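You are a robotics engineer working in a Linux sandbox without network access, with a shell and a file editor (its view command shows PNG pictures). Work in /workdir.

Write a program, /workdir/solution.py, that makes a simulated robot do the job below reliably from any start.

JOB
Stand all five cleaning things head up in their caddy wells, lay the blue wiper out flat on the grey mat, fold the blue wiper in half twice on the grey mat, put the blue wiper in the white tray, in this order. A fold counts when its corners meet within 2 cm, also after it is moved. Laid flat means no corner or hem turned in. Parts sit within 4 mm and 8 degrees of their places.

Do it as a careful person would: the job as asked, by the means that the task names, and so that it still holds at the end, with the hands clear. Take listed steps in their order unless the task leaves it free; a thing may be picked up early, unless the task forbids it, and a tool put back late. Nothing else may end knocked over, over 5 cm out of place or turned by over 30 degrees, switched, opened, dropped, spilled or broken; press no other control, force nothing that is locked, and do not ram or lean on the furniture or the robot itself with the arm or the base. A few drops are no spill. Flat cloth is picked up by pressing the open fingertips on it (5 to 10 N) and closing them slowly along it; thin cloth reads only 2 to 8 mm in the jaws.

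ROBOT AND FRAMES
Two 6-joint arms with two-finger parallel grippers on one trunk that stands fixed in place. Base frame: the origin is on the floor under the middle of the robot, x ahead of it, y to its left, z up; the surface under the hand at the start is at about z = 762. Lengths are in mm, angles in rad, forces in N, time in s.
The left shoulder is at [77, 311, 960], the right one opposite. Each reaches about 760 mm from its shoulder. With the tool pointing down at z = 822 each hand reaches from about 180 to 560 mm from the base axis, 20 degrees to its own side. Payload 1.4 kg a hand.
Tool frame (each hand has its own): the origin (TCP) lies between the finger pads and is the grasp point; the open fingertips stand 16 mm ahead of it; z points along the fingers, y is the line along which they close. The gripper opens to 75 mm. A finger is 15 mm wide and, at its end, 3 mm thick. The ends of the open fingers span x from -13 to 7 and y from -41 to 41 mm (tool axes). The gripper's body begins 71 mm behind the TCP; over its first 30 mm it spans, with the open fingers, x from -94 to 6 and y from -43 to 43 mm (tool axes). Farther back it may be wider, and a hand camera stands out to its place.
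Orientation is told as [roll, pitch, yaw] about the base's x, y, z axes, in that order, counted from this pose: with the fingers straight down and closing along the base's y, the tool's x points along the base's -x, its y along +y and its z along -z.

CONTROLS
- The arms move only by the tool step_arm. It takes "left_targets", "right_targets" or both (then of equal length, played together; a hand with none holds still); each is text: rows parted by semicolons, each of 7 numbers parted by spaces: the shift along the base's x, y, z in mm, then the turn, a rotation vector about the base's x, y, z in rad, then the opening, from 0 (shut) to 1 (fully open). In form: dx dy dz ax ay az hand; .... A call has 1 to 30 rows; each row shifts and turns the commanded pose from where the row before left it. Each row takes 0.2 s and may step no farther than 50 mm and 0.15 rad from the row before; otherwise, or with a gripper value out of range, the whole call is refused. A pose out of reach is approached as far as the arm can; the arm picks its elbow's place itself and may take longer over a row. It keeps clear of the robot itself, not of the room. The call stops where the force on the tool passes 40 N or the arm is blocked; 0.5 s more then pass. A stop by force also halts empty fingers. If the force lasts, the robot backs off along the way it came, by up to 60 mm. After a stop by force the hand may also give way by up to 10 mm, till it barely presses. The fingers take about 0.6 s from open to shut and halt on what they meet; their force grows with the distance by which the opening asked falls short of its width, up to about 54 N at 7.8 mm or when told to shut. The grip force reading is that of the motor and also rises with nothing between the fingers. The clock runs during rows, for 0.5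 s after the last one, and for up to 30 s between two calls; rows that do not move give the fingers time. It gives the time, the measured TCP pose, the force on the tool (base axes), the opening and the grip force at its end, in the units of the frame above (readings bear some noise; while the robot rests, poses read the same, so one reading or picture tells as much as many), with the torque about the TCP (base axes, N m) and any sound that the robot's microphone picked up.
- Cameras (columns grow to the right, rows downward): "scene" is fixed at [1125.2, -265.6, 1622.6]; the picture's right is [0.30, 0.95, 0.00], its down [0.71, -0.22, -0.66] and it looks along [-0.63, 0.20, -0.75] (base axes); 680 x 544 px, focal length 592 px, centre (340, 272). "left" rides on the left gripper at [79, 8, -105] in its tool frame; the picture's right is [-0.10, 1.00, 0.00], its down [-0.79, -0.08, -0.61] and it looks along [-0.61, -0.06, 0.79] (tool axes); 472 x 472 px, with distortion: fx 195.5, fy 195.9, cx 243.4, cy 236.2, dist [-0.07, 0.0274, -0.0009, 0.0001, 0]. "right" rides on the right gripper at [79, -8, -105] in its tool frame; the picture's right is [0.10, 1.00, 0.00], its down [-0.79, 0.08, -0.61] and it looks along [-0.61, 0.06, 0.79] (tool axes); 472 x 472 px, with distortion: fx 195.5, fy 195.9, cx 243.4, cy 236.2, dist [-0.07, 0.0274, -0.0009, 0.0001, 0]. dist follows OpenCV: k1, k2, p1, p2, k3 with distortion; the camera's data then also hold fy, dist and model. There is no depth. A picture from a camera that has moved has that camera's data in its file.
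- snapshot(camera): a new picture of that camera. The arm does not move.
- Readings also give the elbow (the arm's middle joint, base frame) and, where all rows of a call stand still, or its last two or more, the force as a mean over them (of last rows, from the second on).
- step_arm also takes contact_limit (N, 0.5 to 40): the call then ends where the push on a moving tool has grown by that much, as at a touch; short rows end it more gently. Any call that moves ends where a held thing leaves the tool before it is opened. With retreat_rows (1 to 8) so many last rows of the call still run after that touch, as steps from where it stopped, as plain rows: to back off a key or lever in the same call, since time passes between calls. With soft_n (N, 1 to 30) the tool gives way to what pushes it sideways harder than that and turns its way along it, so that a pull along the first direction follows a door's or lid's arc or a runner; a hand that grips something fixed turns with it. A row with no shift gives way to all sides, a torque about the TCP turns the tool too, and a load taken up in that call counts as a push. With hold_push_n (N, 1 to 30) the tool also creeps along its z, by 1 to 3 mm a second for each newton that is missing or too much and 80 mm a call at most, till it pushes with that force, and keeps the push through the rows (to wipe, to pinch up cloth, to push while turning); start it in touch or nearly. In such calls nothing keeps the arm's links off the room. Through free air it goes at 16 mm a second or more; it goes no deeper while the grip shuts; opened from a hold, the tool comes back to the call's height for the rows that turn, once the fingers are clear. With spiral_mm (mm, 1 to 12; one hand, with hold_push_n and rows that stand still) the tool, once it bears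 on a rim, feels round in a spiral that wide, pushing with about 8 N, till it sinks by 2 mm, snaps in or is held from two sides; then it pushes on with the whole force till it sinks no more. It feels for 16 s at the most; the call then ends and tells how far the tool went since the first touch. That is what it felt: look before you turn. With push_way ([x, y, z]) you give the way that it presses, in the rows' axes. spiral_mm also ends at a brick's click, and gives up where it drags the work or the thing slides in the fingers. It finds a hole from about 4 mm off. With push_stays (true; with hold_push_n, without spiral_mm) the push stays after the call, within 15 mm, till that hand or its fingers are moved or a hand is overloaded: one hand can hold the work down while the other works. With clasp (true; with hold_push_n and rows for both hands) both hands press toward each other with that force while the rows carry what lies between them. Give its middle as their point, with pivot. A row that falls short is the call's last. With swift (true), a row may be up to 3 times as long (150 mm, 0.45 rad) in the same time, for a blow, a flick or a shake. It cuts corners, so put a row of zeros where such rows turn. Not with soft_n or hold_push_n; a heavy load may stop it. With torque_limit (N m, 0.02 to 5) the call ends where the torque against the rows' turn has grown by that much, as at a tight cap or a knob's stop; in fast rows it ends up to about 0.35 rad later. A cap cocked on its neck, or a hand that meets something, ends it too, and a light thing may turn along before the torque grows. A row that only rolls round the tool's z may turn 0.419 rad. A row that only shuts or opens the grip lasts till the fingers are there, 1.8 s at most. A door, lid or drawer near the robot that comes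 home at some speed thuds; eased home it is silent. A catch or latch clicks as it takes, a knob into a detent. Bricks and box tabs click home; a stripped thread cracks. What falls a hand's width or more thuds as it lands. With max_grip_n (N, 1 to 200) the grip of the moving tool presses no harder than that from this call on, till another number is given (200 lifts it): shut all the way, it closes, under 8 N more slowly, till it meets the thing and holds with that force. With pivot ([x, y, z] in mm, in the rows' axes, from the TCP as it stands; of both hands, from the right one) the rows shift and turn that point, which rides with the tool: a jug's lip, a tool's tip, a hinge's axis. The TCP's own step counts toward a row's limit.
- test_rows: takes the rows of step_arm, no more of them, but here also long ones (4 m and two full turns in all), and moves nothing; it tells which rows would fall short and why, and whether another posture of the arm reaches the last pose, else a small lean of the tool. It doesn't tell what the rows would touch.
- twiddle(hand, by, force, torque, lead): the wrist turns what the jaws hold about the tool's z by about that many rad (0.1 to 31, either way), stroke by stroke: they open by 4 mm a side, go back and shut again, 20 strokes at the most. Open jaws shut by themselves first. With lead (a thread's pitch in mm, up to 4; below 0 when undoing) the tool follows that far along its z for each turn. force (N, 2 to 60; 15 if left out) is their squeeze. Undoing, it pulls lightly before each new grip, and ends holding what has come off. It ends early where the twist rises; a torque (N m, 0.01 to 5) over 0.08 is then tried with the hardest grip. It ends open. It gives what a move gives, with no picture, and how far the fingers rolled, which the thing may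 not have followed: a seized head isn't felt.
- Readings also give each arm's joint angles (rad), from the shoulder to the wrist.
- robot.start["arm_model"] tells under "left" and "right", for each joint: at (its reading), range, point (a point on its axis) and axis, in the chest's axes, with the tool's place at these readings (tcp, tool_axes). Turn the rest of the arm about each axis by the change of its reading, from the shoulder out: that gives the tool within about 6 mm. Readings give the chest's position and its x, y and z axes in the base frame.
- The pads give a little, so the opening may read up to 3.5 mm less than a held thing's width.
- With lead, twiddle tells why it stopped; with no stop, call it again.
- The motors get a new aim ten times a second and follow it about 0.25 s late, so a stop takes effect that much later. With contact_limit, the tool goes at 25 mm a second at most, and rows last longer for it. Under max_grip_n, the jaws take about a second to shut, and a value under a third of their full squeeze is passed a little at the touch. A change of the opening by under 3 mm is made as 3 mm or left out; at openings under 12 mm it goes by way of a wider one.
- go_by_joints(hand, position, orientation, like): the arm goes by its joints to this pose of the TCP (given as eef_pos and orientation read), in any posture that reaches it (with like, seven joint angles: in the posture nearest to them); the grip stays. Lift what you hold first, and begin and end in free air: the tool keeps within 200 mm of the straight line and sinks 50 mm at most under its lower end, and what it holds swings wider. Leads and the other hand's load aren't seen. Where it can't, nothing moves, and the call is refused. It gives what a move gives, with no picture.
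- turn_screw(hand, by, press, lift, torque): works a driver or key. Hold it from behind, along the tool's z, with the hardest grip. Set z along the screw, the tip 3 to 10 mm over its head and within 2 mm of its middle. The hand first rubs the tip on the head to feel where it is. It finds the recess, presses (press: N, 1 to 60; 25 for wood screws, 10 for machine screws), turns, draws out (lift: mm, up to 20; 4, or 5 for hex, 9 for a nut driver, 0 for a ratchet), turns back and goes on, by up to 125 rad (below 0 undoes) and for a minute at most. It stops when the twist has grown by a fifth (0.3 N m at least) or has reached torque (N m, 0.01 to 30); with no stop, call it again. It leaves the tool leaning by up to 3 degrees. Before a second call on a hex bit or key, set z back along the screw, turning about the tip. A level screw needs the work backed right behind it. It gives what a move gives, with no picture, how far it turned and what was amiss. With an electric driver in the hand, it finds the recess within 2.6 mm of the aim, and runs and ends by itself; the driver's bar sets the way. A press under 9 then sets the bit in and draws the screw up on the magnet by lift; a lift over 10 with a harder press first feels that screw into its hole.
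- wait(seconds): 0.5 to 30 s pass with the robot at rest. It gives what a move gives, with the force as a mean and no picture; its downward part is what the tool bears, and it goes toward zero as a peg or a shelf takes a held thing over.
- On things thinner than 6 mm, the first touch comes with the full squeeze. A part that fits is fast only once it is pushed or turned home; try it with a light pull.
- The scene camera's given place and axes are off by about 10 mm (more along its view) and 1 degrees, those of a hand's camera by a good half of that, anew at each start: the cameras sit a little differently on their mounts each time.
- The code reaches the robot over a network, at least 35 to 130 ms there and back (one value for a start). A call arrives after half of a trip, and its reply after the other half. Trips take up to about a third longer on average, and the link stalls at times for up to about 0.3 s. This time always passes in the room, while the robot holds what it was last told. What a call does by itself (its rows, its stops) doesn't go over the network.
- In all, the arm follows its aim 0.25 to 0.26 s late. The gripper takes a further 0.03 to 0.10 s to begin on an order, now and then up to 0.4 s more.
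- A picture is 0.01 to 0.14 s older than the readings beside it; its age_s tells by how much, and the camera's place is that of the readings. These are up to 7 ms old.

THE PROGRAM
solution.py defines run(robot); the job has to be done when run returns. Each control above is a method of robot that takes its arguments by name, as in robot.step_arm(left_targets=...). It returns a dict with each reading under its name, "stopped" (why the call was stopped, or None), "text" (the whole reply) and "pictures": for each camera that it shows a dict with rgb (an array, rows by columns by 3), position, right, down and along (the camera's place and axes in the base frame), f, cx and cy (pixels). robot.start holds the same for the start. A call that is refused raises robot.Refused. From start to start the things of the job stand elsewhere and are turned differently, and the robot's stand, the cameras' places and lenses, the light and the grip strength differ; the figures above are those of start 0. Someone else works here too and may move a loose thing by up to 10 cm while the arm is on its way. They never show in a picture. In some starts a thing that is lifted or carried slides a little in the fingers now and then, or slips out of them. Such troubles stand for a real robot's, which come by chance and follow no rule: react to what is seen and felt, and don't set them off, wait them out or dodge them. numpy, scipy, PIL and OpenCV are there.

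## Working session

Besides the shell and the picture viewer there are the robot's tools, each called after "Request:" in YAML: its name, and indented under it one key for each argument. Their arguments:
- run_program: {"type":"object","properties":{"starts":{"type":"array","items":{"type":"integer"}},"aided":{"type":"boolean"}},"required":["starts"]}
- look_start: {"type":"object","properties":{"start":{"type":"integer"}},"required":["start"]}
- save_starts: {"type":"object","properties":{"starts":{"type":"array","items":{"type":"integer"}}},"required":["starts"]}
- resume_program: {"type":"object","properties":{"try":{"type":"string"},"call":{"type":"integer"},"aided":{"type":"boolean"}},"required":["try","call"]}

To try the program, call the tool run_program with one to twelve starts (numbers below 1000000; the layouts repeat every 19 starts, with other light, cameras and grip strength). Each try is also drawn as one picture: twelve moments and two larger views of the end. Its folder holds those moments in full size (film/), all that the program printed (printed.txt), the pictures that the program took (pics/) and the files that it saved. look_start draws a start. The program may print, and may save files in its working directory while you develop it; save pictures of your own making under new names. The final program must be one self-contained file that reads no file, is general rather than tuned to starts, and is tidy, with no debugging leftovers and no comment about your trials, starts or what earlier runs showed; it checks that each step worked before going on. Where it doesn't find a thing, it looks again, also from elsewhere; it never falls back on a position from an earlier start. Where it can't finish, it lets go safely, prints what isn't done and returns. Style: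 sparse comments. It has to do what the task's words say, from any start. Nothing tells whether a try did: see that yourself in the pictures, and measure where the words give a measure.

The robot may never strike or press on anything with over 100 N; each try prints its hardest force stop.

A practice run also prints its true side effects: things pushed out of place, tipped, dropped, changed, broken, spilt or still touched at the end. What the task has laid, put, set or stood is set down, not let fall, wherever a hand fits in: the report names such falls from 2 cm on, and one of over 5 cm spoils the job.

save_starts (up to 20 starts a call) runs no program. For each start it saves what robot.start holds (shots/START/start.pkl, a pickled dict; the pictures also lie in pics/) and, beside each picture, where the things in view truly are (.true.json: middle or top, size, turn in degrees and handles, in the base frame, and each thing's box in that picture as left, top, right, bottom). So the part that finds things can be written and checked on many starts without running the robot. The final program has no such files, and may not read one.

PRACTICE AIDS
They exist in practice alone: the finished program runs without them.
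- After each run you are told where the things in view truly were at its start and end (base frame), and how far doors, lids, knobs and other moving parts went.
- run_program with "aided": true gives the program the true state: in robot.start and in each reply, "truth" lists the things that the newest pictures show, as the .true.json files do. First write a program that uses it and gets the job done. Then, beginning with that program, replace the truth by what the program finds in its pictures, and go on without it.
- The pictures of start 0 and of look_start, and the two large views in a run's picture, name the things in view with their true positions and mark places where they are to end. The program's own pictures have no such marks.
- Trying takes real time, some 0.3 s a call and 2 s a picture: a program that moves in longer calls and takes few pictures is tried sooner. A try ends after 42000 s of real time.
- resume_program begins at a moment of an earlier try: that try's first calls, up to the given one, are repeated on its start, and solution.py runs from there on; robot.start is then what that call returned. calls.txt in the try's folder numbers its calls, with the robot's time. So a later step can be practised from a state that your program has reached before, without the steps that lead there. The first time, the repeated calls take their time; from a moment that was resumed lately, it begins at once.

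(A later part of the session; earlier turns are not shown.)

```bash
cd /workdir && cat src/cloth.py
```

```text
SIDE = 294.0
# The fingertips close along `out`; with a share of 1 only the finger on that side travels.
# They stop pressing down when the gap has shrunk to `rest`.
Pinch = namedtuple("Pinch", "point out width share force tilt rest", defaults=(0.0, 8.5, 0.0, 0.0))


def upright(yaw):
    return tool_pose((0, 0, 0), yaw)


def yaw_of(T):
    return bearing(level(T[:3, 1])) - np.pi / 2


class Wiper:
    """Handles the blue wiper and lays it out flat."""

    def __init__(self, rig):
        self.rig, self.left, self.right = rig, rig.left, rig.right
        self.mat = rig.mat.pose[:3, 3]
        self.sideways = dict.fromkeys((self.right, self.left), -np.pi / 2)
        self.sheet, self.holds, self.doubled = None, {}, False
        self.random, self.doubt = np.random.default_rng(0), 0

    def survey(self, z=MAT_TOP):
        self.rig.park()
        STATE["tag"] = "survey"  #DBG
        self.sheet = Sheet(self.rig.look("scene"), [body for name, body in self.rig.solids.items() if name != "tray"], z)
        report(self)  #DBG
        return self.sheet

    def stances(self, arm, pinch, facing):
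        """Ways for this hand to make the pinch, best first: cost and the poses above, at and after it."""
        found = []
        yaws = bearing(pinch.out) + vec(-1, 1) * np.pi / 2
        for yaw in yaws if facing is None else yaws[np.cos(yaws - facing) > 0]:
            for lean in (0, 0.1, -0.1, 0.2, -0.2, 0.3, -0.3, 0.4, -0.4, 0.5, 0.6, 0.7):
                T = at_tip(pinch.point, rot(pinch.tilt * np.cross(Z, pinch.out)) @ tool_pose((0, 0, 0), yaw, lean, yaw)[:3, :3])
                poses = np.array([shifted(T, 65 * Z), T, shifted(T, -pinch.out * pinch.share * pinch.width / 2)])
                if arm.reaches(poses, 0.08).all() and arm.reaches(arm.pushing(T, -pinch.force * Z), 0) and room(arm.balls(poses, pinch.width), self.rig.solids.values()).min() > 8:
                    found.append((abs(lean) + 0.1 * abs(arm.joints_for(T)[5]), poses))
        return sorted(found, key=lambda stance: stance[0])

    def choose(self, pinches, yaws=None):
        options = [[(cost, arm, poses) for cost, poses in self.stances(arm, pinch, (yaws or {}).get(arm))] for arm, pinch in pinches.items()]
        holding = [arm.balls([arm.aim]) for arm in self.holds if arm not in pinches]
        for choice in sorted(itertools.product(*options), key=lambda choice: sum(option[0] for option in choice)):
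            balls = [arm.balls(poses, 45) for _, arm, poses in choice] + holding
            if len(balls) == 1 or apart(*balls).min() > 15:
                return {arm: poses for _, arm, poses in choice}
        return None

    def approach(self, aim, arms, yaws):
        """Brings the hands over the places that aim(sheet) names, and corrects these by a look from there."""
        rig, wanted = self.rig, lambda: {arm: pinch for arm, pinch in aim(self.sheet).items() if arm in arms}
        for arm in rig.arms.values():
            if arm not in arms and arm not in self.holds:
                rig.park(arm)
        pinches = wanted()
        poses = self.choose(pinches, yaws)
        for _ in range(3):
            if not poses:
                raise Trouble("the hands can't get at the blue wiper")
            for arm, pinch in pinches.items():
                rig.travel(arm, poses[arm][0], pinch.width / 75)
            STATE["tag"] = "hover"  #DBG
            for arm, pinch in pinches.items():
                self.sheet.refine(rig.learn(arm), pinch.point)
            planned, pinches = pinches, wanted()
            log("refined", [pinches[arm].point - planned[arm].point for arm in pinches])  #DBG
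            poses = self.choose(pinches, {arm: yaw_of(poses[arm][1]) for arm in poses})
            if poses and all(norm(pinches[arm].point - planned[arm].point) < 25 for arm in pinches):
                return pinches, poses
        raise Trouble("the blue wiper isn't where it was seen")

    def take(self, aim, yaws=None):
        arms = list(aim(self.sheet))
        for harder in range(3):
            pinches, poses = self.approach(aim, arms, yaws)
            self.pinch({arm: pinch._replace(force=pinch.force + harder) for arm, pinch in pinches.items()}, poses)
            arms = [arm for arm in arms if arm.gap < 0.5]
            if not arms:
                return
            for arm in arms:
                del self.holds[arm]
        raise Trouble("the fingers don't get hold of the blue wiper")

    def lower(self, goals, height=12):
        """Comes down to just over the poses; gives how far each hand has to aim aside to get there."""
        above = {arm: shifted(goal, height * Z) for arm, goal in goals.items()}
        self.rig.move(above, 20)
        self.rig.settle(above, 2.0, 2)
        return {arm: level(tip_of(arm.aim) - tip_of(above[arm])) for arm in goals}

    def gather(self, pinches, poses):
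        """Presses the fingertips on the cloth and closes them along it, so that it rises between them."""
        rig, lags = self.rig, self.lower({arm: poses[arm][1] for arm in poses})
        count = max(5 if pinch.rest else 7 for pinch in pinches.values())
        # Rows without any shift would wait for the fingers.
        pushes = {arm: [shifted(arm.pushing(T, -pinch.force * Z), lags[arm] - k % 2 * 0.2 * Z)
                        for k, T in enumerate([poses[arm][1], *between(*poses[arm][1:], count)])] for arm, pinch in pinches.items()}
        rig.move({arm: [shifted(poses[arm][1], lags[arm]), pushes[arm][0]] for arm in poses}, 8)
        STATE["tag"] = "pressed"; [(rig.look(arm.side), log("pressed", arm.side, arm.tip - pinches[arm].point, arm.force)) for arm in poses]  #DBG
        for rows in (count, 4, 2):
            closing = {arm: np.linspace(arm.opening, pinches[arm].rest / 75, rows + 1)[1:] for arm in poses}
            if rig.play({arm: path[-rows:] for arm, path in pushes.items()}, closing):
                break
        eased = {arm: shifted(poses[arm][2], lags[arm] + 7 * Z) for arm in poses if pinches[arm].rest}
        if eased:
            STATE["tag"] = "tent"; [rig.look(arm.side) for arm in poses]  #DBG
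            rig.move(eased, 10)

    def pinch(self, pinches, poses):
        self.gather(pinches, poses)
        self.holds.update({arm: (pinches[arm], poses[arm][2]) for arm in poses})
        self.rig.grip({arm: 0.0 for arm in poses}, 3 if any(arm.opening for arm in poses) else 1)
        self.rig.move({arm: shifted(poses[arm][2], 25 * Z) for arm in poses}, 12)
        STATE["tag"] = "lifted"; [(self.rig.look(arm.side), log("lifted", arm.side, "GAP", arm.gap)) for arm in poses]  #DBG

    def check_holds(self):
        if any(arm.gap < 0.5 for arm in self.holds):
            raise Trouble("the fingers don't hold the blue wiper")

    def route(self, goals, speed=20, square=False, starts=None):
        return {arm: leaned(arm, path, square) for arm, path in self.rig.plan(goals, speed, starts).items()}

    def carry(self, goals, speed=20, square=False):
        paths = self.route(goals, speed, square)
        if not self.rig.allows(paths, -4):
            raise Trouble("there is no room to carry the blue wiper")
        for _ in range(3):
            finished = self.rig.play(paths)
            self.check_holds()
            if finished:
                return
            if max(norm(arm.force) for arm in paths) > 25:
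                break
            done = sum(np.linalg.norm(tip_of(path) - arm.tip, axis=1) for arm, path in paths.items()).argmin()
            paths = {arm: path[done:] for arm, path in paths.items()}
        raise Trouble("the arms were stopped with the blue wiper")

    def first_allowed(self, options, square=False, margin=10):
        """The first of these lists of poses that the arms can follow."""
        for goals in options:
            if self.rig.allows(self.route(goals, 45, square, {arm: poses[0] for arm, poses in goals.items()}), margin):
                return goals
        raise Trouble("there is no room to lay the blue wiper down")

    def unpinch(self):
        """Opens the fingers along the surface, which draws the pleat between them flat again."""
        rig, paths, openings = self.rig, {}, {}
        for arm in self.holds:
            pinch, taken = self.holds[arm]
            out = unit(level(arm.aim[:3, :3] @ taken[:3, :3].T @ pinch.out))
            down = shifted(arm.aim, (pinch.point[2] - tip_of(arm.aim)[2]) * Z)
            paths[arm] = [arm.pushing(shifted(down, out * pinch.share * pinch.width * k / 16), -4 * Z) for k in (0, 0, *range(9))]
            openings[arm] = np.r_[0, 0, np.linspace(0, pinch.width / 75, 9)]
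        rig.play(paths, openings)
        STATE["tag"] = "opened"; [rig.look(arm.side) for arm in paths]  #DBG
        self.withdraw(*paths)

    def withdraw(self, *arms):
        openings = {arm: np.maximum(arm.opening, (0, 0, 0.3, 0.6)) for arm in arms}
        self.rig.play({arm: leaned(arm, between(arm.aim, shifted(arm.aim, 60 * Z), 4)) for arm in arms}, openings)
        for arm in arms:
            del self.holds[arm]

    def let_go(self):
        """Leaves the wiper to one hand, which lays it down over the mat."""
        rig, arms = self.rig, sorted(self.holds, key=lambda arm: (arm.gap > 0.5, -arm.sign))
        for arm in arms:
            if arm is arms[-1] and arm.gap > 0.5 and arm.tip[2] > MAT_TOP + 40:
                spots = (vec(0, -30, max(arm.tip[2] - MAT_TOP, 200)), vec(-20, 60, 60), vec(-30, 130, 12))
                rig.play(self.route({arm: [at_tip(self.place() + spot * vec(1, arm.sign, 1), upright(0)) for spot in spots]}, 25))
            rig.grip({arm: 0.5}, 3)
            rig.play(self.route({arm: shifted(arm.aim, vec(0, 30 * arm.sign, 50))}, 15))
            del self.holds[arm]
            rig.park(arm)

    def tighten(self, square, slack=14):
        """Moves the hands apart until the cloth between them is taut; gives their distance."""
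        for _ in range(14):
            way = unit(level(self.left.tip - self.right.tip))
            self.carry({arm: shifted(arm.aim, way * arm.sign * 8) for arm in self.holds}, square=square)
            span = norm(self.left.tip - self.right.tip)
            if norm(tip_of(self.left.aim) - tip_of(self.right.aim)) - span > slack:
                break
        log("span %.0f" % span, self.left.force, self.right.force)  #DBG
        return span

    @staticmethod
    def along_edge(sheet, corner, turn):
        """A pinch on the edge, a little way counter-clockwise from a corner."""
        along = unit(sheet.ring[(corner.index + 45) % len(sheet.ring)] - corner.point)
        inward = np.cross(Z, along)
        return Pinch(sheet.edge_point(corner.point + 75 * along, -inward) + (16 + 18 * abs(turn)) * inward, rot(turn * Z) @ -along, 54)

    def hang_up(self, top):
        """Lifts the wiper high with the right hand, by its edge, so that no corner is crushed."""
        arm = self.right
        tips = sorted(self.sheet.corners, key=lambda corner: 25 * corner.angle - corner.point[1] + self.random.normal(0, self.doubt))
        for tip, turn in itertools.product(tips, (0, -0.2, 0.2, -0.4, 0.4, -0.6, -0.8)):
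            # The broad sides of the fingers face away from the heap, or they would clamp its folds.
            yaws = {arm: bearing(np.cross(Z, self.along_edge(self.sheet, tip, turn).out))}
            if all(self.choose({arm: self.along_edge(self.sheet, tip, turn + more)}, yaws) for more in (-0.12, 0.12)):
                break
        judge(self, "drag%.1f" % turn, tip.point)  #DBG
        self.take(lambda sheet: {arm: self.along_edge(sheet, sheet.corner_near(tip.point), turn)}, yaws)
        halfway = at_tip((arm.tip + top) / 2 + 80 * Z, upright(wrap(yaw_of(arm.aim)) / 2))
        self.carry({arm: [shifted(arm.aim, 100 * Z), halfway, at_tip(top, upright(-0.5))]}, 30)

    def hanging(self, view, centre):
        """The hanging wiper's picture, cast on an upright plane through this point; and that plane's level axis."""
        across = unit(np.cross(centre - view.eye, Z))
        heights, runs = np.arange(MAT_TOP + 40, self.right.tip[2] - 90, 2.0), np.arange(-130, 131, 2.0)
        grid = level(centre) + heights[:, None, None] * Z + runs[:, None] * across
        labels, count = ndimage.label(view.evidence(grid, "wiper")[0] > 0.5)
        if not count:
            raise Trouble("the hanging wiper isn't in sight")
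        return grid[labels == 1 + np.bincount(labels.ravel())[1:].argmax()], across

    def lowest(self, views, guess):
        """Where the views' rays through the wiper's lowest point meet, and by how much they miss."""
        rays = []
        for view in views:
            points = self.hanging(view, guess)[0]
            rays.append(unit(points[points[:, 2] < points[:, 2].min() + 5].mean(0) - view.eye))
        asides = [np.eye(3) - np.outer(ray, ray) for ray in rays]
        tip = np.linalg.solve(sum(asides) + 0.003 * np.eye(3), sum(aside @ view.eye for aside, view in zip(asides, views)) + 0.003 * guess)
        return tip, max(norm(aside @ (tip - view.eye)) for aside, view in zip(asides, views))

    def section(self, views, point):
        """The middle, the length and the heading of the wiper's level section near this point."""
        axes, ends = [], []
        for view in views:
            points, across = self.hanging(view, point)
            runs = (points[np.abs(points[:, 2] - point[2]) < 4] - point) @ across
            if not len(runs):
                raise Trouble("the hanging wiper isn't in sight")
            axes.append(across[:2])
            ends.append((runs.min(), runs.max()))
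        middle = np.linalg.lstsq(np.r_[axes, 0.2 * np.eye(2)], np.r_[np.mean(ends, 1), 0, 0], rcond=None)[0]
        widths = np.ptp(ends, axis=1)
        chords = [(length, way) for length in range(50, 101, 10) for way in np.arange(-2.7, 0.4, 0.1)]
        length, way = min(chords, key=lambda chord: norm(np.hypot(chord[0] * (axes @ heading(chord[1])[:2]), 22) - widths) + abs(chord[0] - 75) / 5)
        log("NOTE section", widths.round(), middle.round(), length, round(way, 1))  #DBG
        return point + vec(*middle, 0), length, way

    def catch(self):
        """Takes the hanging wiper in the left hand, by its edge just above the lowest corner."""
        rig, arm, views, tip = self.rig, self.left, [], self.right.tip - 300 * Z
        facing = lambda point, way, back: at_tip(point - back * heading(way), tool_pose((0, 0, 0), way, 1.4, way)[:3, :3])
        STATE["tag"] = "air"  #DBG
        for way in (-1.7, -0.5, -1.1):
            rig.travel(arm, facing(tip + 60 * Z, way, 125), 1.0)
            rig.wait(0.5)
            views.append(rig.look(arm.side))
            tip, miss = self.lowest(views, tip)
        rig.look("scene"); log("NOTE tip", (tip - self.right.tip).round(), "miss %.0f" % miss, (own_corners(rig) - tip).round().astype(int).tolist())  #DBG
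        middle, length, way = self.section(views, tip + 48 * Z)
        edge = middle - (length / 2 - 20) * heading(way)
        way = np.clip(way, -1.7, -0.6)
        rig.travel(arm, facing(edge, way, 70))
        rig.settle({arm: facing(edge, way, 70)}, 3, 1)
        rig.move({arm: shifted(arm.aim, 70 * heading(way))}, 14)
        rig.look(arm.side)  #DBG
        rig.grip({arm: 0.0}, 6)
        rig.look(arm.side); log("NOTE caught", arm.gap, (own_corners(rig) - arm.tip).round().astype(int).tolist() if rig.look("scene") else "")  #DBG
        if arm.gap > 0.5:
            self.holds[arm] = None
        return arm in self.holds

    def lay(self, way, yaws, square, aside=(0, 0)):
        """Hangs the wiper taut between the hands and draws it down on the mat, going ahead (1) or back (-1)."""
        def poses(spots, span):
            splays = [np.interp(spot[2] - MAT_TOP, (40, 250), (0, 0.25)) for spot in spots]
            return {arm: [at_tip(spot + arm.sign * span / 2 * Y, rot(-arm.sign * splay * X) @ upright(yaws[arm])[:3, :3])
                          for spot, splay in zip(spots, splays)] for arm in yaws}

        span, middle = norm(self.left.tip - self.right.tip), vec(400, self.mat[1] - 15, MAT_TOP)
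        rises = (poses([middle + vec(dx, 0, z), middle + 320 * Z], span) for z in (200, 120) for dx in (0, 50, -50))
        rise = self.first_allowed(({arm: [arm.aim, shifted(arm.aim, 50 * Z), *path] for arm, path in rise.items()} for rise in rises), square, 0)
        self.carry(rise, 25, square)
        span = self.tighten(square)
        STATE["tag"] = "hang"; self.rig.look("scene")  #DBG
        shifts = ((0, 0), (15, 0), (-15, 0), (0, -15), (30, 0), (-30, 0), (-15, -25), (15, -25), (0, -50))
        steps = lambda drag: ((SIDE + drag, SIDE + 2), (SIDE + drag - 70, SIDE - 26), (drag - 10, 45), (drag - 45, 20), (0, 6))
        lays = self.first_allowed((poses([self.place(dx, dy) + vec(*aside, 0) + vec(way * (SIDE / 2 - 10 - back), 0, z) for back, z in steps(drag)], span)
                                   for drag in (100, 80, 60) for dx, dy in shifts), square, 5)
        self.carry(lays, 20, square)
        STATE["tag"] = "down"; self.rig.look("scene")  #DBG

    def place(self, dx=0, dy=0):
        """Where on the mat the wiper is to lie: within easy reach, and away from the caddy."""
        caddy = self.rig.solids["caddy"]
        crowded = caddy.gap(self.mat + np.outer(np.linspace(-150, 150, 7), X) + vec(0, SIDE / 2, 10)).min() < 110
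        return self.mat + vec(np.clip(430 - self.mat[0], -15, 15) + dx, (-28 if crowded else np.clip(-self.mat[1], -12, 12)) + dy, 0)

    def pair(self, first, second):
        """Pinches at two points that close along the line between them."""
        right, left = sorted((first, second), key=lambda point: point[1])
        share = np.clip((norm(left - right) - 165) / 45, 0, 1)
        return {self.right: Pinch(right, unit(right - left), 45, share), self.left: Pinch(left, unit(left - right), 45, share)}

    def at_hem(self, sheet, first, second):
        """Pinches on the edge between two corners, which follow each other counter-clockwise."""
        first, second = (sheet.corner_near(point).point for point in (first, second))
        along = unit(second - first)
        edges = [sheet.edge_point(point, np.cross(along, Z)) for point in (first + 31 * along, second - 31 * along)]
        return self.pair(*(edge + 11 * np.cross(Z, along) for edge in edges))

    def hems(self):
        """Pairs of corners that may be the ends of a clean hem, the likeliest first."""
        sheet, found = self.sheet, []
        for a, b in itertools.permutations(sheet.corners, 2):
            along, edge = b.point - a.point, sheet.stretch(a.index, b.index)
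            bulge = np.cross(edge - a.point, unit(along))[:, 2]
            if 230 < norm(along) < SIDE + 30 and len(edge) * sheet.CELL < 1.5 * norm(along) and abs(unit(along)[1]) > 0.4:
                cost = (abs(norm(along) - SIDE) / 40 + np.abs(np.r_[bulge[:30], bulge[-30:]]).max() / 15 + np.ptp(bulge) / 70
                        + sum(max(0, abs(corner.angle - 1.55) - 0.15) for corner in (a, b)) * 2 + 0.1 * (along[1] < 0))
                if self.doubled:
                    # The crease lies nearest, and a true corner has trailed farthest.
                    cost += (sheet.ring[:, 0].max() - max(a.point[0], b.point[0])) / 40 + 0.8 * (along[0] > 30) + 3 * (along[1] < 0)
                found.append((cost, a.point, b.point))
        return sorted(found, key=lambda hem: hem[0])

    def on_mat(self, margin=0):
        return (np.abs(apply(inv(self.rig.mat.pose), self.sheet.ring)[:, :2]) < MAT_HALF - margin).all()

    def nearer_first(self, point):
        return sorted(self.rig.arms.values(), key=lambda arm: -arm.sign * point[1])

    def examine(self, corners):
        """Improves the outline round these corners by a close look at each."""
        rig = self.rig
        for corner in sorted(corners, key=lambda corner: -corner[0]):
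            arm = self.nearer_first(corner)[0]
            far = corner[0] > self.sheet.middle[0]
            goals = (leaned(arm, at_tip(corner + vec(-20 if far else 75, 0, z), upright(0)))[0] for z in (60, 100, 140))
            goal = next((goal for goal in goals if room(arm.balls([goal], 75), rig.solids.values()).min() > 12), None)
            if goal is not None:
                if apart(arm.balls([goal], 75), rig.other(arm).balls([rig.other(arm).aim])).min() < 60:
                    rig.park(rig.other(arm))
                rig.travel(arm, goal, 1.0)
                STATE["tag"] = "examine"  #DBG
                self.sheet.refine(rig.learn(arm), corner, 130)

    def stance(self, pinch, arms):
        return next(((arm, stances[0][1]) for arm in arms if (stances := self.stances(arm, pinch, None))), (None, None))

    def iron(self, corner, out, reach):
        """Pins the cloth with one finger, sweeps a turned-up corner outward with the other and presses it down."""
        rig, width, tilt = self.rig, min(75, reach - 6), 0.15
        pinch = Pinch(corner - (reach - width / 2 - 9) * out, out, width, 1 + 18 / width, 4, -tilt)
        arm, poses = self.stance(pinch, self.nearer_first(corner))
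        if not arm:
            return
        _, end, begin = poses
        rig.park(rig.other(arm))
        rig.travel(arm, leaned(arm, shifted(begin, 65 * Z))[0], 0.0)
        STATE["tag"] = "hover"; rig.look(arm.side)  #DBG
        lag = self.lower({arm: begin}, 25)[arm]
        swept = shifted(end, width / 2 * tilt * Z)
        flat = at_tip(tip_of(end), rot((tilt + 0.03) * np.cross(Z, out)) @ end[:3, :3])
        pushes = [arm.pushing(T, -pinch.force * Z) for T in [begin, begin, *between(begin, swept, 8), *between(swept, flat, 3), flat, flat]]
        path = np.array([shifted(T, lag) for T in [*between(shifted(begin, 25 * Z), begin, 3), *pushes]])
        rig.play({arm: leaned(arm, path, True, 0.02)}, {arm: np.r_[[0] * 4, np.linspace(0, 1, 9), [1] * 5] * width / 75})
        STATE["tag"] = "opened"; rig.look(arm.side); log("ironed", arm.tip - tip_of(flat), arm.force)  #DBG
        rig.play(self.route({arm: shifted(arm.aim, 65 * Z)}, 15))

    def flaws(self):
        """How far the spread wiper is from flat: in size, along its hems, and at each corner as seen from two sides."""
        blunt = self.sheet.misfit(SIDE, SIDE)[2]
        self.examine(self.sheet.quad())
        size, stray, closer = self.sheet.misfit(SIDE, SIDE)
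        log("NOTE flaws", round(size), round(stray), blunt.round(), closer.round(), "true", miss_of(self))  #DBG
        return size, stray, np.sort([blunt, closer], 0)

    def across(self, sheet, share):
        """Pinches on the left and right hems, this share of the way from the near corners to the far ones."""
        corners, pinches = sheet.quad(), {}
        for arm, near, far in ((self.right, *corners[:2]), (self.left, *corners[:1:-1])):
            along = unit(far - near)
            out = arm.sign * np.cross(Z, along)
            pinches[arm] = Pinch(sheet.edge_point(near + share * (far - near), out) - (16 - 4 * arm.sign) * out, along, 42)
        return pinches

    def abreast(self, yaws, spots, span, tilt=0.7, lean=0.3):
        """Poses with the hands to the left and right of these spots, tilted ahead as they near the mat."""
        tilts = [np.interp(spot[2] - MAT_TOP, (30, 120), (tilt, 0)) for spot in spots]
        leans = {self.right: 0.3, self.left: lean} if yaws is self.sideways else dict.fromkeys(yaws, 0)
        return {arm: [at_tip(spot + arm.sign * span / 2 * Y, rot(-tilt * Y) @ tool_pose((0, 0, 0), yaw, leans[arm], -arm.sign * np.pi / 2)[:3, :3])
                      for spot, tilt in zip(spots, tilts)] for arm, yaw in yaws.items()}

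    def lay_doubled(self, yaws, drop, way=-1):
        """Draws the hanging wiper taut and lays it down doubled along the line between the hands, going ahead (1) or back (-1)."""
        def lay(lean, drag, end):
            steps = ((drop + drag, drop + 7), (drop + drag - 80, drop - 21), (drag - 35, 40), (drag - 70, 20), (0, 8))
            spots = np.array([end + vec(-way * back, 0, z) for back, z in steps])
            if slanting:
                # A corner hangs beyond each hand: the left one is trailed out sideways, the right one is kept off the mat.
                spots += [(0, 20, 0), (0, 20, 0), (0, 20, 25), (0, -5, 15), (0, -40, 3)]
            paths = self.abreast(yaws, spots, span, 0.7 if way < 0 else -0.4, lean)
            paths[self.right] = [shifted(T, slanting * z * Z) for T, z in zip(paths[self.right], (0, 0, 25, 40, 52))]
            return {arm: [*path, shifted(path[-1], vec(10 * (way > 0), 45 * arm.sign, 7))] for arm, path in paths.items()}

        slanting, span = yaws is not self.sideways, self.tighten(False) + 5
        STATE["tag"] = "hang"; self.rig.look("scene")  #DBG
        x = max(self.mat[0] - 170, 315) if way < 0 else max(self.mat[0] - 120, 325, 295 + 0.6 * self.mat[1]) + drop
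        end = vec(x, min(self.place()[1], self.mat[1] - np.clip(self.mat[1] / 2, -12, 42 if way < 0 else 28)), MAT_TOP)
        end = STATE.get("end", end)  #DBG
        shifts = itertools.product((110, 95, 80, 60), (0, 15, 30, 50), (0, 15, -10, 30, -30, 55, -55) if way < 0 else (0, -10, 15, 30), (0.3, 0.05))
        paths = self.first_allowed((lay(lean, drag, end + vec(-way * dx, dy, 0)) for drag, dx, dy, lean in shifts), False, 4)
        self.carry({arm: path[:-1] for arm, path in paths.items()}, 18)
        STATE["tag"] = "down"; self.rig.look("scene")  #DBG
        if STATE.get("keep"): return  #DBG
        if slanting:
            self.rig.grip({self.right: 0.5}, 4)
        self.rig.play(self.route({arm: [arm.aim, path[-1]] for arm, path in paths.items()}, 8), {arm: max(0.2, arm.opening) for arm in paths})
        self.withdraw(*yaws)
        self.doubled = way < 0

    def lay_ridge(self, share, way=-1):
        self.take(lambda sheet: self.across(sheet, share), self.sideways)
        middle = level(self.left.tip + self.right.tip) / 2 + (MAT_TOP + share * SIDE + 10) * Z
        self.carry(self.abreast(self.sideways, [middle], norm(self.left.tip - self.right.tip)))
        self.lay_doubled(self.sideways, share * SIDE - 21, way)

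    def lay_slanting(self):
        """Doubles the wiper along a line beside its diagonal, which leaves one whole hem bare."""
        rig, left, right = self.rig, self.left, self.right
        top, yaws = vec(440, -150, MAT_TOP + 480), {right: -1.2, left: -np.pi / 2}
        self.hang_up(top)
        for spin in (-0.5, 0.5, -1.3, 1.3):
            self.carry({right: at_tip(top, upright(spin))}, 30)
            if self.catch():
                self.carry(self.abreast(yaws, [vec(440, self.mat[1] / 2 - 20, MAT_TOP + 290)], norm(left.tip - right.tip) - 20))
                return self.lay_doubled(yaws, 243)
            rig.play(self.route({left: shifted(left.aim, -110 * left.aim[:3, 2])}))
        raise Trouble("the left hand doesn't catch the blue wiper")

    def lay_square(self, limit):
        """Lays the wiper out by its best hem, if there is one that the hands can get at."""
        log("NOTE hems", [round(float(h[0]), 1) for h in self.hems()[:3]])  #DBG
        yaws = {self.right: 0.0, self.left: 0.0}
        for cost, first, second in self.hems():
            if cost < limit and self.choose(self.at_hem(self.sheet, first, second), yaws):
                judge(self, "hem", first, second)  #DBG
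                self.take(lambda sheet: self.at_hem(sheet, first, second), yaws)
                self.doubled = False
                self.lay(np.sign(second[1] - first[1]), yaws, True)
                self.unpinch()
                return True
        return False

    def tidy(self):
        """Irons curled corners; tells whether the wiper then lies flat, and whether a corner stays turned in."""
        for last in (False, True):
            size, stray, (least, most) = self.flaws()
            if last or most.max() < 8:
                break
            for corner, blunt in zip(self.sheet.quad(), most):
                if blunt >= 8:
                    self.iron(corner, unit(corner - self.sheet.middle), np.clip(2 * blunt + 15, 52, 81))
            self.survey()
        turned = least.max() > 8 or most.max() > 15
        return size < 13 and stray < 9 and not turned and self.on_mat(), turned

    def turn_over(self):
        """Brings the underside up, so that what was tucked under can be ironed."""
        self.lay_ridge(0.69)
        self.survey()
        corners = self.sheet.quad()
        self.examine(corners[1:3])
        for k, blunt in zip((1, 2), self.sheet.misfit(SIDE, 0.69 * SIDE)[2][1:3]):
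            log("NOTE turned", k, round(blunt))  #DBG
            if blunt > 9:
                out = unit(unit(corners[k] - corners[k - 1]) + unit(corners[k] - corners[k + 1]))
                self.iron(corners[k], out, np.clip(2 * blunt + 15, 52, 81))
        self.survey()
        self.lay_square(6)

    def spread(self):
        lays = 0
        for _ in range(8):
            try:
                sheet = self.survey()
                checkpoint(self.rig, "spread", doubled=self.doubled, stage=0)  #DBG
                flat, turned = self.tidy() if max(sheet.misfit(SIDE, SIDE)[:2]) < 24 else (False, False)
                if flat:
                    return
                lays += 1
                if lays < 6 and turned and self.choose(self.across(self.sheet, 0.69), self.sideways):
                    self.turn_over()
                elif lays > 4 or sheet.area < (0.4 if self.doubled else 0.75) * SIDE ** 2 or not self.lay_square(2.6):
                    lays = 0
                    self.lay_slanting()
            except Trouble as trouble:
                log("TROUBLE", trouble, why())  #DBG
                self.doubled &= not self.holds
                self.let_go()
            self.doubt = 40
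        self.survey()
        raise Trouble("the blue wiper could not be laid flat")
```

```bash
cd /workdir && cat src/rig.py src/arm.py src/space.py
```

```text
class Trouble(Exception):
    """Something that the current step can't cope with."""


def between(A, B, count):
    twist = twist_between(A, B)
    return [nudged(A, twist * (k + 1) / count) for k in range(count)]


def steps_for(A, B, speed):
    twist = twist_between(A, B)
    return max(1, int(np.ceil(max(norm(twist[:3]) / speed, norm(twist[3:]) * 335 / speed))))


def find_square(view, colour, half, z):
    """Pose of the level rectangle of this colour that stands out best from the table."""
    cell, best = 6.0, (-1.0, None)
    ticks = np.arange(-150, 151) * cell
    for yaw in np.radians(np.arange(-45, 45, 5)):
        frame = pose((450, 0, z), rot(yaw * Z))
        points = apply(frame, np.stack(np.meshgrid(ticks, ticks, [0], indexing="ij"), -1)[:, :, 0])
        own, table = (view.evidence(points, name)[0] for name in (colour, "table"))
        inner, outer = (tuple(np.round(2 * (np.array(half)[::-1] + more) / cell).astype(int) | 1) for more in (-3, 20))
        total = lambda image, size: cv2.boxFilter(image, -1, size, normalize=False, borderType=cv2.BORDER_CONSTANT)
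        ring = (total(table - own, outer) - total(table - own, inner)) / (np.prod(outer) - np.prod(inner))
        score = (total(own - table, inner) / np.prod(inner) + ring) / 2
        at = np.unravel_index(score.argmax(), score.shape)
        if score[at] > best[0]:
            best = (float(score[at]), pose(points[at], frame[:3, :3]))
    return best[1]


class Rig:
    """The robot: motion in true poses, and pictures with true camera poses."""

    def __init__(self, robot):
        self.robot = robot
        self.arms = {side: Arm(robot.start, side) for side in SIDES}
        self.left, self.right = self.arms["left"], self.arms["right"]
        self.gains = {camera: vec(1.06, 1, 1) for camera in ("scene", *SIDES)}
        self.scene_pose = self.mat = None
        self.solids = {}
        self.reply = robot.start

    def other(self, arm):
        return self.right if arm is self.left else self.left

    def note(self, reply):
        self.reply = reply
        for arm in self.arms.values():
            arm.take(reply)

    def wait(self, seconds):
        self.note(self.robot.wait(seconds=seconds))

    def play(self, paths, openings=None, **options):
        """Plays one row for each true pose; False if the robot stopped or fell short."""
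        count = max(len(path) for path in paths.values())
        commands, grips = {}, {}
        for arm, path in paths.items():
            path = np.array(list(path) + [path[-1]] * (count - len(path)))
            joints = arm.joints_for(path)
            if (arm.chain.margin(joints) < min(-0.03, arm.chain.margin(arm.joints) - 0.03)).any():
                raise Trouble(f"a move lies beyond the {arm.side} arm's reach")
            commands[arm] = arm.chain.forward(joints)
            grips[arm] = np.broadcast_to((openings or {}).get(arm, arm.opening), count)
        rows = {arm: [] for arm in paths}
        for k in range(count):
            before = {arm: commands[arm][k - 1] if k else arm.command for arm in paths}
            parts = max(steps_for(before[arm], commands[arm][k], 147 if options.get("swift") else 49) for arm in paths)
            for arm in paths:
                twist = twist_between(before[arm], commands[arm][k]) / parts
                twist[np.abs(twist) < vec(*[0.02] * 3, *[1e-4] * 3)] = 0
                rows[arm] += [np.r_[twist, grips[arm][k]]] * parts
        for first in range(0, len(rows[arm]), 30):
            batch = {arm: rows[arm][first:first + 30] for arm in paths}
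            text = {arm.side + "_targets": ";".join(" ".join(f"{v:.5f}" for v in row) for row in batch[arm]) for arm in paths}
            self.note(self.robot.step_arm(**text, **options))
            stopped = self.reply["stopped"] or any("out of reach" in key for key in self.reply)
            for arm in paths:
                arm.opening = batch[arm][-1][6]
                for row in batch[arm]:
                    arm.command = nudged(arm.command, row[:6])
                trace(self, arm, batch[arm], options)  #DBG
                if stopped or "hold_push_n" in options or "soft_n" in options:
                    arm.command = arm.reading
                if stopped and np.ptp(grips[arm]):
                    arm.opening = min(1.0, arm.gap / 75)
            if stopped:
                log("stopped", self.reply["stopped"], [self.reply[key] for key in self.reply if "out of reach" in key])  #DBG
                return False
        return True

    def plan(self, goals, speed=40, starts=None):
        """Straight moves, together, through one pose or a list of poses for each arm."""
        stops = {arm: [starts[arm] if starts else arm.aim, *np.reshape(goal, (-1, 4, 4))] for arm, goal in goals.items()}
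        paths = {arm: [] for arm in goals}
        for k in range(1, len(next(iter(stops.values())))):
            count = max(steps_for(way[k - 1], way[k], speed) for way in stops.values())
            for arm, way in stops.items():
                paths[arm] += between(way[k - 1], way[k], count)
        return paths

    def move(self, goals, speed=40, openings=None, **options):
        return self.play(self.plan(goals, speed), openings, **options)

    def clearance(self, paths, gap=None, skip=()):
        """For each row, the least distance of the moving arms from the things, the trunk and each other."""
        solids = [body for name, body in self.solids.items() if name not in skip]
        balls = {arm: arm.balls(paths[arm], gap) if arm in paths else arm.balls([arm.aim]) for arm in self.arms.values()}
        return np.min([apart(*balls.values()) - 10] + [room(balls[arm], solids) for arm in paths], 0)

    def allows(self, paths, margin=6, **options):
        STATE["asked"] = (self, paths, options)  #DBG
        return all(arm.reaches(path, 0.02).all() for arm, path in paths.items()) and self.clearance(paths, **options).min() > margin

    def travel(self, arm, goal, opening=None):
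        """Swings the arm to a pose, over or round what is in the way."""
        if arm.tip[2] < TABLE + 35:
            self.play({arm: leaned(arm, between(arm.aim, shifted(arm.aim, 60 * Z), 3))})
        start, gap = arm.aim, max(arm.gap, 75 * (opening or 0))
        lowest = lambda path: np.min((lambda centres, radii: centres[..., 2] - radii)(*arm.balls(path, gap)), -1)
        floor = min(TABLE + 80, lowest([start, goal]).min() - 3)
        ends = self.clearance({arm: [start, goal]}, gap)
        if ends[1] < -4:
            raise Trouble(f"there is no room for the {arm.side} arm")
        raised = lambda T, z, aside=0: leaned(arm, shifted(T, vec(0, aside * arm.sign, max(0, z - T[2, 3]))))[0]
        ways = [[]] + [[raised(start, z, aside), raised(goal, z, aside)] for aside in (0, 70) for z in (860, 920, 980, 1040)]
        ways += [[raised(start, z), self.rest_pose(arm), raised(goal, z)] for z in (920, 1020)]
        for margin in (min(25, ends.min() - 3), min(8, ends.min() - 5)):
            for way in ways:
                stops = [start, *way, goal]
                path = np.concatenate([self.joint_path(arm, a, b) for a, b in zip(stops, stops[1:])])
                if self.allows({arm: path}, margin, gap=gap) and lowest(path).min() > floor:
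                    if self.play({arm: path}, None if opening is None else {arm: opening}):
                        return
                    raise Trouble(f"the {arm.side} arm was stopped on its way")
        raise Trouble(f"there is no free way for the {arm.side} arm")

    def settle(self, goals, within=1.2, tries=3):
        """Aims beyond the goals by what the joints' friction holds the tools back."""
        for _ in range(tries):
            misses = {arm: level(tip_of(goal) - arm.tip) for arm, goal in goals.items()}
            aims = {arm: [shifted(arm.aim, miss)] for arm, miss in misses.items() if within < norm(miss) < 15}
            if not aims:
                break
            self.play(aims)

    def joint_path(self, arm, start, goal, speed=42):
        first, last = arm.joints_for(np.array([start, goal]))
        rough = arm.tool_at(np.linspace(first, last, 7))
        count = max(steps_for(a, b, speed / 6) for a, b in zip(rough, rough[1:]))
        return arm.tool_at(np.linspace(first, last, count + 1)[1:])

    def grip(self, openings, rows=1, **options):
        still = {arm: [arm.aim] * rows for arm in openings}
        ramps = {arm: np.linspace(arm.opening, value, rows + 1)[1:] for arm, value in openings.items()}
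        return self.play(still, ramps, **options)

    def look(self, camera, picture=None):
        picture = picture or self.robot.snapshot(camera=camera)["pictures"][camera]
        view = View(picture, self.gains[camera])
        view.name = camera
        if camera in self.arms:
            arm = self.arms[camera]
            view.pose = arm.pose @ arm.true_mount()
            for corners in (PALM, finger_corners(arm.gap, -1), finger_corners(arm.gap, 1)):
                view.cover(apply(arm.pose, corners))
        elif self.scene_pose is not None:
            view.pose = self.scene_pose
        for arm in self.arms.values():
            if arm.side != camera and self.scene_pose is not None:
                view.cover_balls(*arm.balls(arm.pose))
        record(self, view, picture)  #DBG
        return view

    def balance(self, view):
        ticks = np.linspace(-0.9, 0.9, 25)
        points = apply(self.mat.pose, np.stack(np.meshgrid(*np.outer(MAT_HALF, ticks), [0]), -1).reshape(-1, 3))
        pixels = view.project(points)
        colours = view.sample(pixels[view.shows(pixels)])
        colours = colours[likeness(colours, "white") > 0.1]
        if len(colours) > 40:
            grey = np.median(colours, 0)
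            self.gains[view.name] = self.gains[view.name] * (140 if view.name == "scene" else grey[1]) / grey

    def find_mat(self):
        """Finds the mat, which then is the landmark for all cameras."""
        view = self.look("scene")
        self.mat = Body(MAT, find_square(view, "white", MAT_HALF, MAT_TOP))
        self.balance(view)
        view, fits = self.look("scene"), []
        for shift in (0, 35 * X, -35 * X, 35 * Y, -35 * Y):
            mat = Body(MAT, shifted(self.mat.pose, shift), spread_of((15, 15, 0.01), (0.001, 0.001, 4)))
            view.pose, view.spread = view.told, spread_of(10, 0.7)
            align([view], [mat], (14, 8, 4, 2, 2))
            fits.append((mat.share, mat.pose, view.pose))
            if mat.share > 0.75:
                break
        share, self.mat.pose, place = max(fits, key=lambda fit: fit[0])
        log("mat share %.2f" % share, len(fits))  #DBG
        self.scene_pose = place if share > 0.5 else None
        return share > 0.5

    def learn(self, arm):
        """Takes a picture with the hand's camera and improves the arm's model from the mat in it."""
        view = self.look(arm.side)
        self.register(arm, view)
        return view

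    def register(self, arm, view):
        told, spread, wide = view.pose, arm.camera_spread(arm.joints), spread_of(25, 4)
        doubt = np.sqrt(np.diag(spread))
        starts = [(told, spread, 4 + 3 * doubt[:3].max() + 630 * doubt[3:].max()), (told, wide, 28)]
        if not arm.sightings:
            starts += [(shifted(told, self.mat.pose[:3, 3] - find_square(view, "white", MAT_HALF, MAT_TOP)[:3, 3]), wide, 40)]
        found = share = 0
        for view.pose, view.spread, reach in starts:
            align([view], [self.mat], [r for r in (40, 28, 18, 12, 8, 5) if r <= reach] + [3, 2, 2])
            if self.mat.found > 1.12 * found:
                found, share, best = self.mat.found, self.mat.share, (view.pose, view.info)
            if share > 0.88:
                break
        view.pose, view.spread = told, None
        log("register", arm.side, "found %.0f share %.2f" % (found, share), found and twist_between(told, best[0]) * vec(1, 1, 1, 57.3, 57.3, 57.3))  #DBG
        if found < 50 or share < 0.5:
            return False
        view.pose, view.info = best
        if not self.left.sightings + self.right.sightings:
            # The hand knows its place better than the scene camera knows the mat's.
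            shift = level((arm.reading - view.pose @ inv(arm.mount))[:3, 3])
            view.pose, self.mat.pose, self.scene_pose = (shifted(T, shift) for T in (view.pose, self.mat.pose, self.scene_pose))
        arm.add_sighting(view, arm.joints)
        arm.calibrate()
        return True

    def calibrate(self, arm):
        """Shows the mat to the hand's camera from several postures."""
        centre, side = self.mat.pose[:3, 3], arm.sign
        looks = [(-20, 20, 235, 0.0, 0.15, 0.0), (10, 110, 200, -0.9, 0.3, -0.6), (30, -40, 180, 0.7, 0.35, 0.0),
                 (110, 90, 190, -1.5, 0.55, 0.0), (-70, 120, 170, -0.5, 0.5, -1.6), (-60, 10, 240, 0.2, 0.55, 0.2),
                 (-40, 170, 230, -1.3, 0.3, 1.0), (230, 30, 155, -0.3, 0.45, -0.3)]
        for x, y, z, yaw, lean, way in looks:
            place = centre + vec(x, y * side, z)
            place[0] = max(place[0], 350)
            for back in range(0, 300, 15):
                goal = tool_pose(place - back * unit((place - arm.chain.base) * vec(1, 1, 0)), yaw * side, lean, way * side)
                if arm.reaches(goal, 0.08):
                    self.play({arm: self.joint_path(arm, arm.aim, goal)}, {arm: 1.0})
                    self.wait(0.5)
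                    view = self.look(arm.side)
                    if self.register(arm, view):
                        if len(arm.sightings) == 1:
                            self.balance(view)
                        arm.add_fingertips(view)
                    break
        if len(arm.sightings) < 3:
            raise Trouble(f"the {arm.side} hand's camera could not be calibrated on the mat")
        arm.calibrate()

    def rest_pose(self, arm):
        return tool_pose((270, 440 * arm.sign, 1010), 0.5 * arm.sign, 0.15, 0.6 * arm.sign)

    def park(self, *arms):
        for arm in arms or sorted(self.arms.values(), key=lambda arm: arm.tip[0]):
            if norm(twist_between(arm.aim, self.rest_pose(arm))) > 5:
                self.travel(arm, self.rest_pose(arm))
FINGERTIP, TIP = vec(5.1, 39.1, 16.0), vec(2, 0, 15)
# A finger is a triangular plate. Along the tool's z: its far edge and its half thickness.
FINGER = [(13.5, -9, 2), (8, -13, 2.5), (1, -19, 3.2), (-7, -26, 4.2), (-16, -35, 5.6), (-27, -48, 7.7),
          (-40, -66, 10.2), (-58, -94, 13.5)]
PALM = np.array(list(itertools.product((-95, -18), (-50, 50), (-62, -230))), float)


def hand_balls(gap):
    """Balls (x, y, z, radius) that fill the hand, in the tool frame."""
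    balls = [(x, way * (gap / 2 + r), z, r) for z, edge, r in FINGER for way in (-1, 1)
             for x in np.linspace(edge + r, 7 - r, 5)]
    balls += [(x, y, -87, 18) for x in (-82, -57, -32, -8) for y in (-28, 0, 28)]
    balls += [(-44, 0, z, 31) for z in (-110, -140, -170, -200)]
    return np.array(balls + [(5, 0, -123, 7), (25, 0, -123, 7), (45, 0, -123, 7), (81, 0, -121, 23)], float)


def finger_corners(gap, way):
    """Corners of a solid a little larger than one finger, in the tool frame."""
    sections = [(17.5, -6, 2)] + FINGER
    return np.array([(x, way * (gap / 2 + y), z) for z, edge, r in sections for x in (edge - 1, 9) for y in (-2, 2 * r + 2)])


class Arm:
    """One arm, with a model of how its true pose departs from the readings, learned from its camera."""

    # Joint offsets, base shift and turn, camera shift and turn, sag, play.
    USUAL = np.r_[np.zeros(10), np.radians(-0.6), np.zeros(7), np.radians([0.05, 0.08, 0.4, 0.21, 0.17])]
    DOUBT = np.r_[np.radians([0.5, 0.5, 0.8, 4, 3, 4]), 18, 10, 4, np.radians([0.25, 0.6, 1.2]),
                  4, 4, 9, np.radians([0.45] * 3), np.radians([0.03, 0.06, 0.2, 0.15, 0.12])]
    STIFFNESS = vec(80, 80, 80, 10, 10, 10)

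    def __init__(self, start, side):
        self.side, self.sign = side, 1 if side == "left" else -1
        self.chain = Chain(start, side)
        self.error, self.doubt = self.USUAL.copy(), np.diag(self.DOUBT ** 2)
        self.sightings, self.tips = [], []
        self.opening, self.load = 1.0, np.zeros((0, 4))
        self.take(start)
        self.command = self.reading
        self.mount = inv(self.reading) @ View(start["pictures"][side]).told
        self.calibrate()

    def take(self, reply):
        get = lambda key: np.array(reply[f"{self.side}_{key}"], float)
        self.reading = pose(get("eef_pos"), Rotation.from_euler("xyz", get("orientation")).as_matrix() @ TOOL_DOWN)
        self.joints = self.chain.inverse(self.reading)
        self.force, self.gap, self.squeeze = get("contact_force"), float(get("finger_gap")), float(get("finger_force"))

    def slack(self, q, error):
        loads = self.chain.loads(q)
        slack = error[:6] + loads * np.r_[0, error[18:21], 0, 0]
        return slack + np.tanh(loads * 10) * np.r_[0, 0, 0, error[21:23], 0]

    def footing(self, error):
        return nudged(pose(self.chain.base), error[6:12]) @ pose(-self.chain.base)

    def tool_at(self, q, error=None):
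        error = self.error if error is None else error
        return self.footing(error) @ self.chain.forward(q + self.slack(q, error))

    def true_mount(self, error=None):
        return self.mount @ nudged(np.eye(4), (self.error if error is None else error)[12:18])

    def joints_for(self, T):
        q = self.chain.inverse(inv(self.footing(self.error)) @ T)
        return q - self.slack(q - self.slack(q, self.error), self.error)

    def pushing(self, T, force, point=TIP):
        """The aim at which the soft joints make the tool, held up at T, push with this force."""
        q = self.joints_for(T)
        tool, points, axes = self.chain.frames(q)
        torques = (np.cross(apply(tool, point) - points, force) * axes).sum(1) / 1000
        return self.tool_at(q + torques / self.STIFFNESS)

    def reaches(self, T, margin=0.04):
        return self.chain.margin(self.joints_for(np.asarray(T))) > margin

    def balls(self, T, gap=None):
        """Centres and radii of balls that fill the load, the hand and the arm at tool poses T."""
        hand = np.r_[self.load, hand_balls(self.gap if gap is None else gap)]
        T = np.asarray(T)
        points = self.chain.frames(self.joints_for(T))[1]
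        links = [points[..., j, :] * (1 - f) + points[..., j + 1, :] * f for j in (1, 2) for f in (0.2, 0.4, 0.6, 0.8, 1)]
        links = np.stack(links + [points[..., 4, :], points[..., 0, :]], -2) + self.error[6:9]
        centres = hand[:, :3] @ np.swapaxes(T[..., :3, :3], -1, -2) + T[..., None, :3, 3]
        return np.concatenate([centres, links], -2), np.r_[hand[:, 3], [44] * 10, 60, 50]

    @property
    def pose(self):
        return self.tool_at(self.joints)

    @property
    def aim(self):
        return self.tool_at(self.chain.inverse(self.command))

    @property
    def tip(self):
        return apply(self.pose, TIP)

    def camera_spread(self, q):
        camera = lambda error: self.tool_at(q, error) @ self.true_mount(error)
        now = camera(self.error)
        J = np.array([twist_between(now, camera(self.error + step)) for step in np.diag(self.DOUBT) * 0.01]).T
        J /= self.DOUBT * 0.01
        return J @ self.doubt @ J.T + spread_of(0.7, 0.15)

    def add_sighting(self, view, q):
        noise = spread_of(0.4, 0.1)
        values, vectors = np.linalg.eigh(view.info @ np.linalg.inv(np.eye(6) + noise @ view.info))
        self.sightings.append((q, view.pose, (vectors * np.sqrt(np.maximum(values, 0))).T))

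    def add_fingertips(self, view):
        """Measures the points of the open fingers where they stand against the mat."""
        for way in (-1, 1):
            point = FINGERTIP * vec(1, way, 1)
            u, v = np.round(view.pixels(apply(inv(self.true_mount()), point))).astype(int)
            patch = view.image[v - 24:v + 25, u - 22:u + 23].mean(2)
            dark = cv2.resize(patch, None, fx=4, fy=4, interpolation=cv2.INTER_CUBIC) < 0.68 * np.median(patch[:8])
            labels = ndimage.label(dark)[0]
            dark &= labels == np.bincount(labels[-1], dark[-1]).argmax()
            rows = np.flatnonzero(dark.any(1))
            if len(rows) and 8 < rows[0] < 170 and np.median(view.map("mat")[v - 24:v + 4, u - 22:u + 23]) > 0.7:
                columns = np.nonzero(dark[rows[0]:rows[0] + 8])[1]
                if np.ptp(columns) < 32 and not dark[:rows[0] + 12, [0, -1]].any():
                    apex = (vec(columns.mean(), rows[0] - 0.5) + 0.5) / 4 - 0.5 + (u - 22, v - 24)
                    self.tips.append((point, apex, view.pixels))

    def calibrate(self):
        # In the middle of its field the grasp point is read nearly right, however the hand is tilted.
        middle = tool_pose((400, 280 * self.sign, 850))
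        blank = (self.chain.inverse(middle), np.eye(4), np.zeros((6, 6)))
        q, seen, roots = (np.array(column) for column in zip(blank, *self.sightings))
        near = lambda apex, reach: sum(norm(apex - tip[1]) < reach for tip in self.tips)
        agreeing = [tip for tip in self.tips if 2 * near(tip[1], 2) > near(tip[1], 55)]

        def misses(scaled):
            error = self.USUAL + scaled * self.DOUBT
            mount, tools = self.true_mount(error), self.tool_at(q, error)
            cameras = tools @ mount
            turn = Rotation.from_matrix(cameras[:, :3, :3] @ seen[:, :3, :3].transpose(0, 2, 1)).as_rotvec()
            twist = np.c_[cameras[:, :3, 3] - seen[:, :3, 3], turn]
            tips = [(pixels(apply(inv(mount), point)) - apex) / 0.6 for point, apex, pixels in agreeing]
            return np.r_[(roots @ twist[..., None]).ravel(), np.ravel(tips), (tools[0] - middle)[:3, 3] / 6, scaled]

        first = (self.error - self.USUAL) / self.DOUBT
        fit = optimize.least_squares(misses, first, loss="soft_l1", f_scale=2.5, max_nfev=15)
        self.error = self.USUAL + fit.x * self.DOUBT
        self.doubt = np.linalg.inv(fit.jac.T @ fit.jac + 0.1 * np.eye(len(first))) * np.outer(self.DOUBT, self.DOUBT)
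def apart(first, second):
    """Least distance between two arms' balls, for each of their poses."""
    (a, ra), (b, rb) = ((centres[..., radii > 3.5, :], radii[radii > 3.5]) for centres, radii in (first, second))
    squares = (a ** 2).sum(-1)[..., None] + (b ** 2).sum(-1)[..., None, :] - 2 * a @ np.swapaxes(b, -1, -2)
    return (np.sqrt(np.maximum(squares, 0)) - ra[:, None] - rb).min((-1, -2))


def nearness(balls, solid):
    centres, radii = balls
    near = np.linalg.norm(centres - solid.pose[:3, 3], axis=-1) < radii + solid.shape.length + solid.shape.radius + 40
    gap = np.full(near.shape, 200.0)
    gap[near] = solid.gap(centres[near])
    return (gap - radii).min(-1)


def room(balls, solids):
    """Least distance of the balls from the robot's trunk and these bodies, for each pose."""
    centres, radii = balls
    gaps = [(BEAM.gap(centres[..., :-12, :]) - radii[:-12]).min(-1) - 8, BEAM.gap(centres[..., -13, :]) - 48]
    return np.min(gaps + [nearness(balls, solid) for solid in solids], 0)


def level(v):
    return np.asarray(v) * vec(1, 1, 0)


def tip_of(T):
    return T[..., :3, :3] @ TIP + T[..., :3, 3]


def at_tip(tip, R):
    """Tool poses of orientation R that have the fingertips at this point."""
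    place = tip - R[..., :3, :3] @ TIP
    T = np.zeros(place.shape[:-1] + (4, 4))
    T[..., :3, :3], T[..., :3, 3], T[..., 3, 3] = R[..., :3, :3], place, 1
    return T


def leaned(arm, path, square=False, margin=0.1):
    """The poses, leaned outward no more than the arm's reach asks; if square, only about the line of the fingertips."""
    path = np.reshape(path, (-1, 4, 4))
    tips = tip_of(path)
    axes = -path[:, :3, 1] if square else np.cross(unit(level(tips - arm.chain.base)), Z)

    def by(leans):
        turned = Rotation.from_rotvec((axes * leans[..., None]).reshape(-1, 3)).as_matrix()
        return at_tip(tips, turned.reshape(leans.shape + (3, 3)) @ path[:, :3, :3])

    leans = np.arange(0, 1.5, 0.05)
    margins = arm.chain.margin(arm.joints_for(by(np.tile(leans[:, None], len(path)))))
    least = leans[(np.minimum(margins, margin) - leans[:, None] * 1e-3).argmax(0)]
    if len(path) > 2:
        least[:-1] = ndimage.uniform_filter1d(ndimage.maximum_filter1d(least, 3), 3)[:-1]
    return by(least)
```

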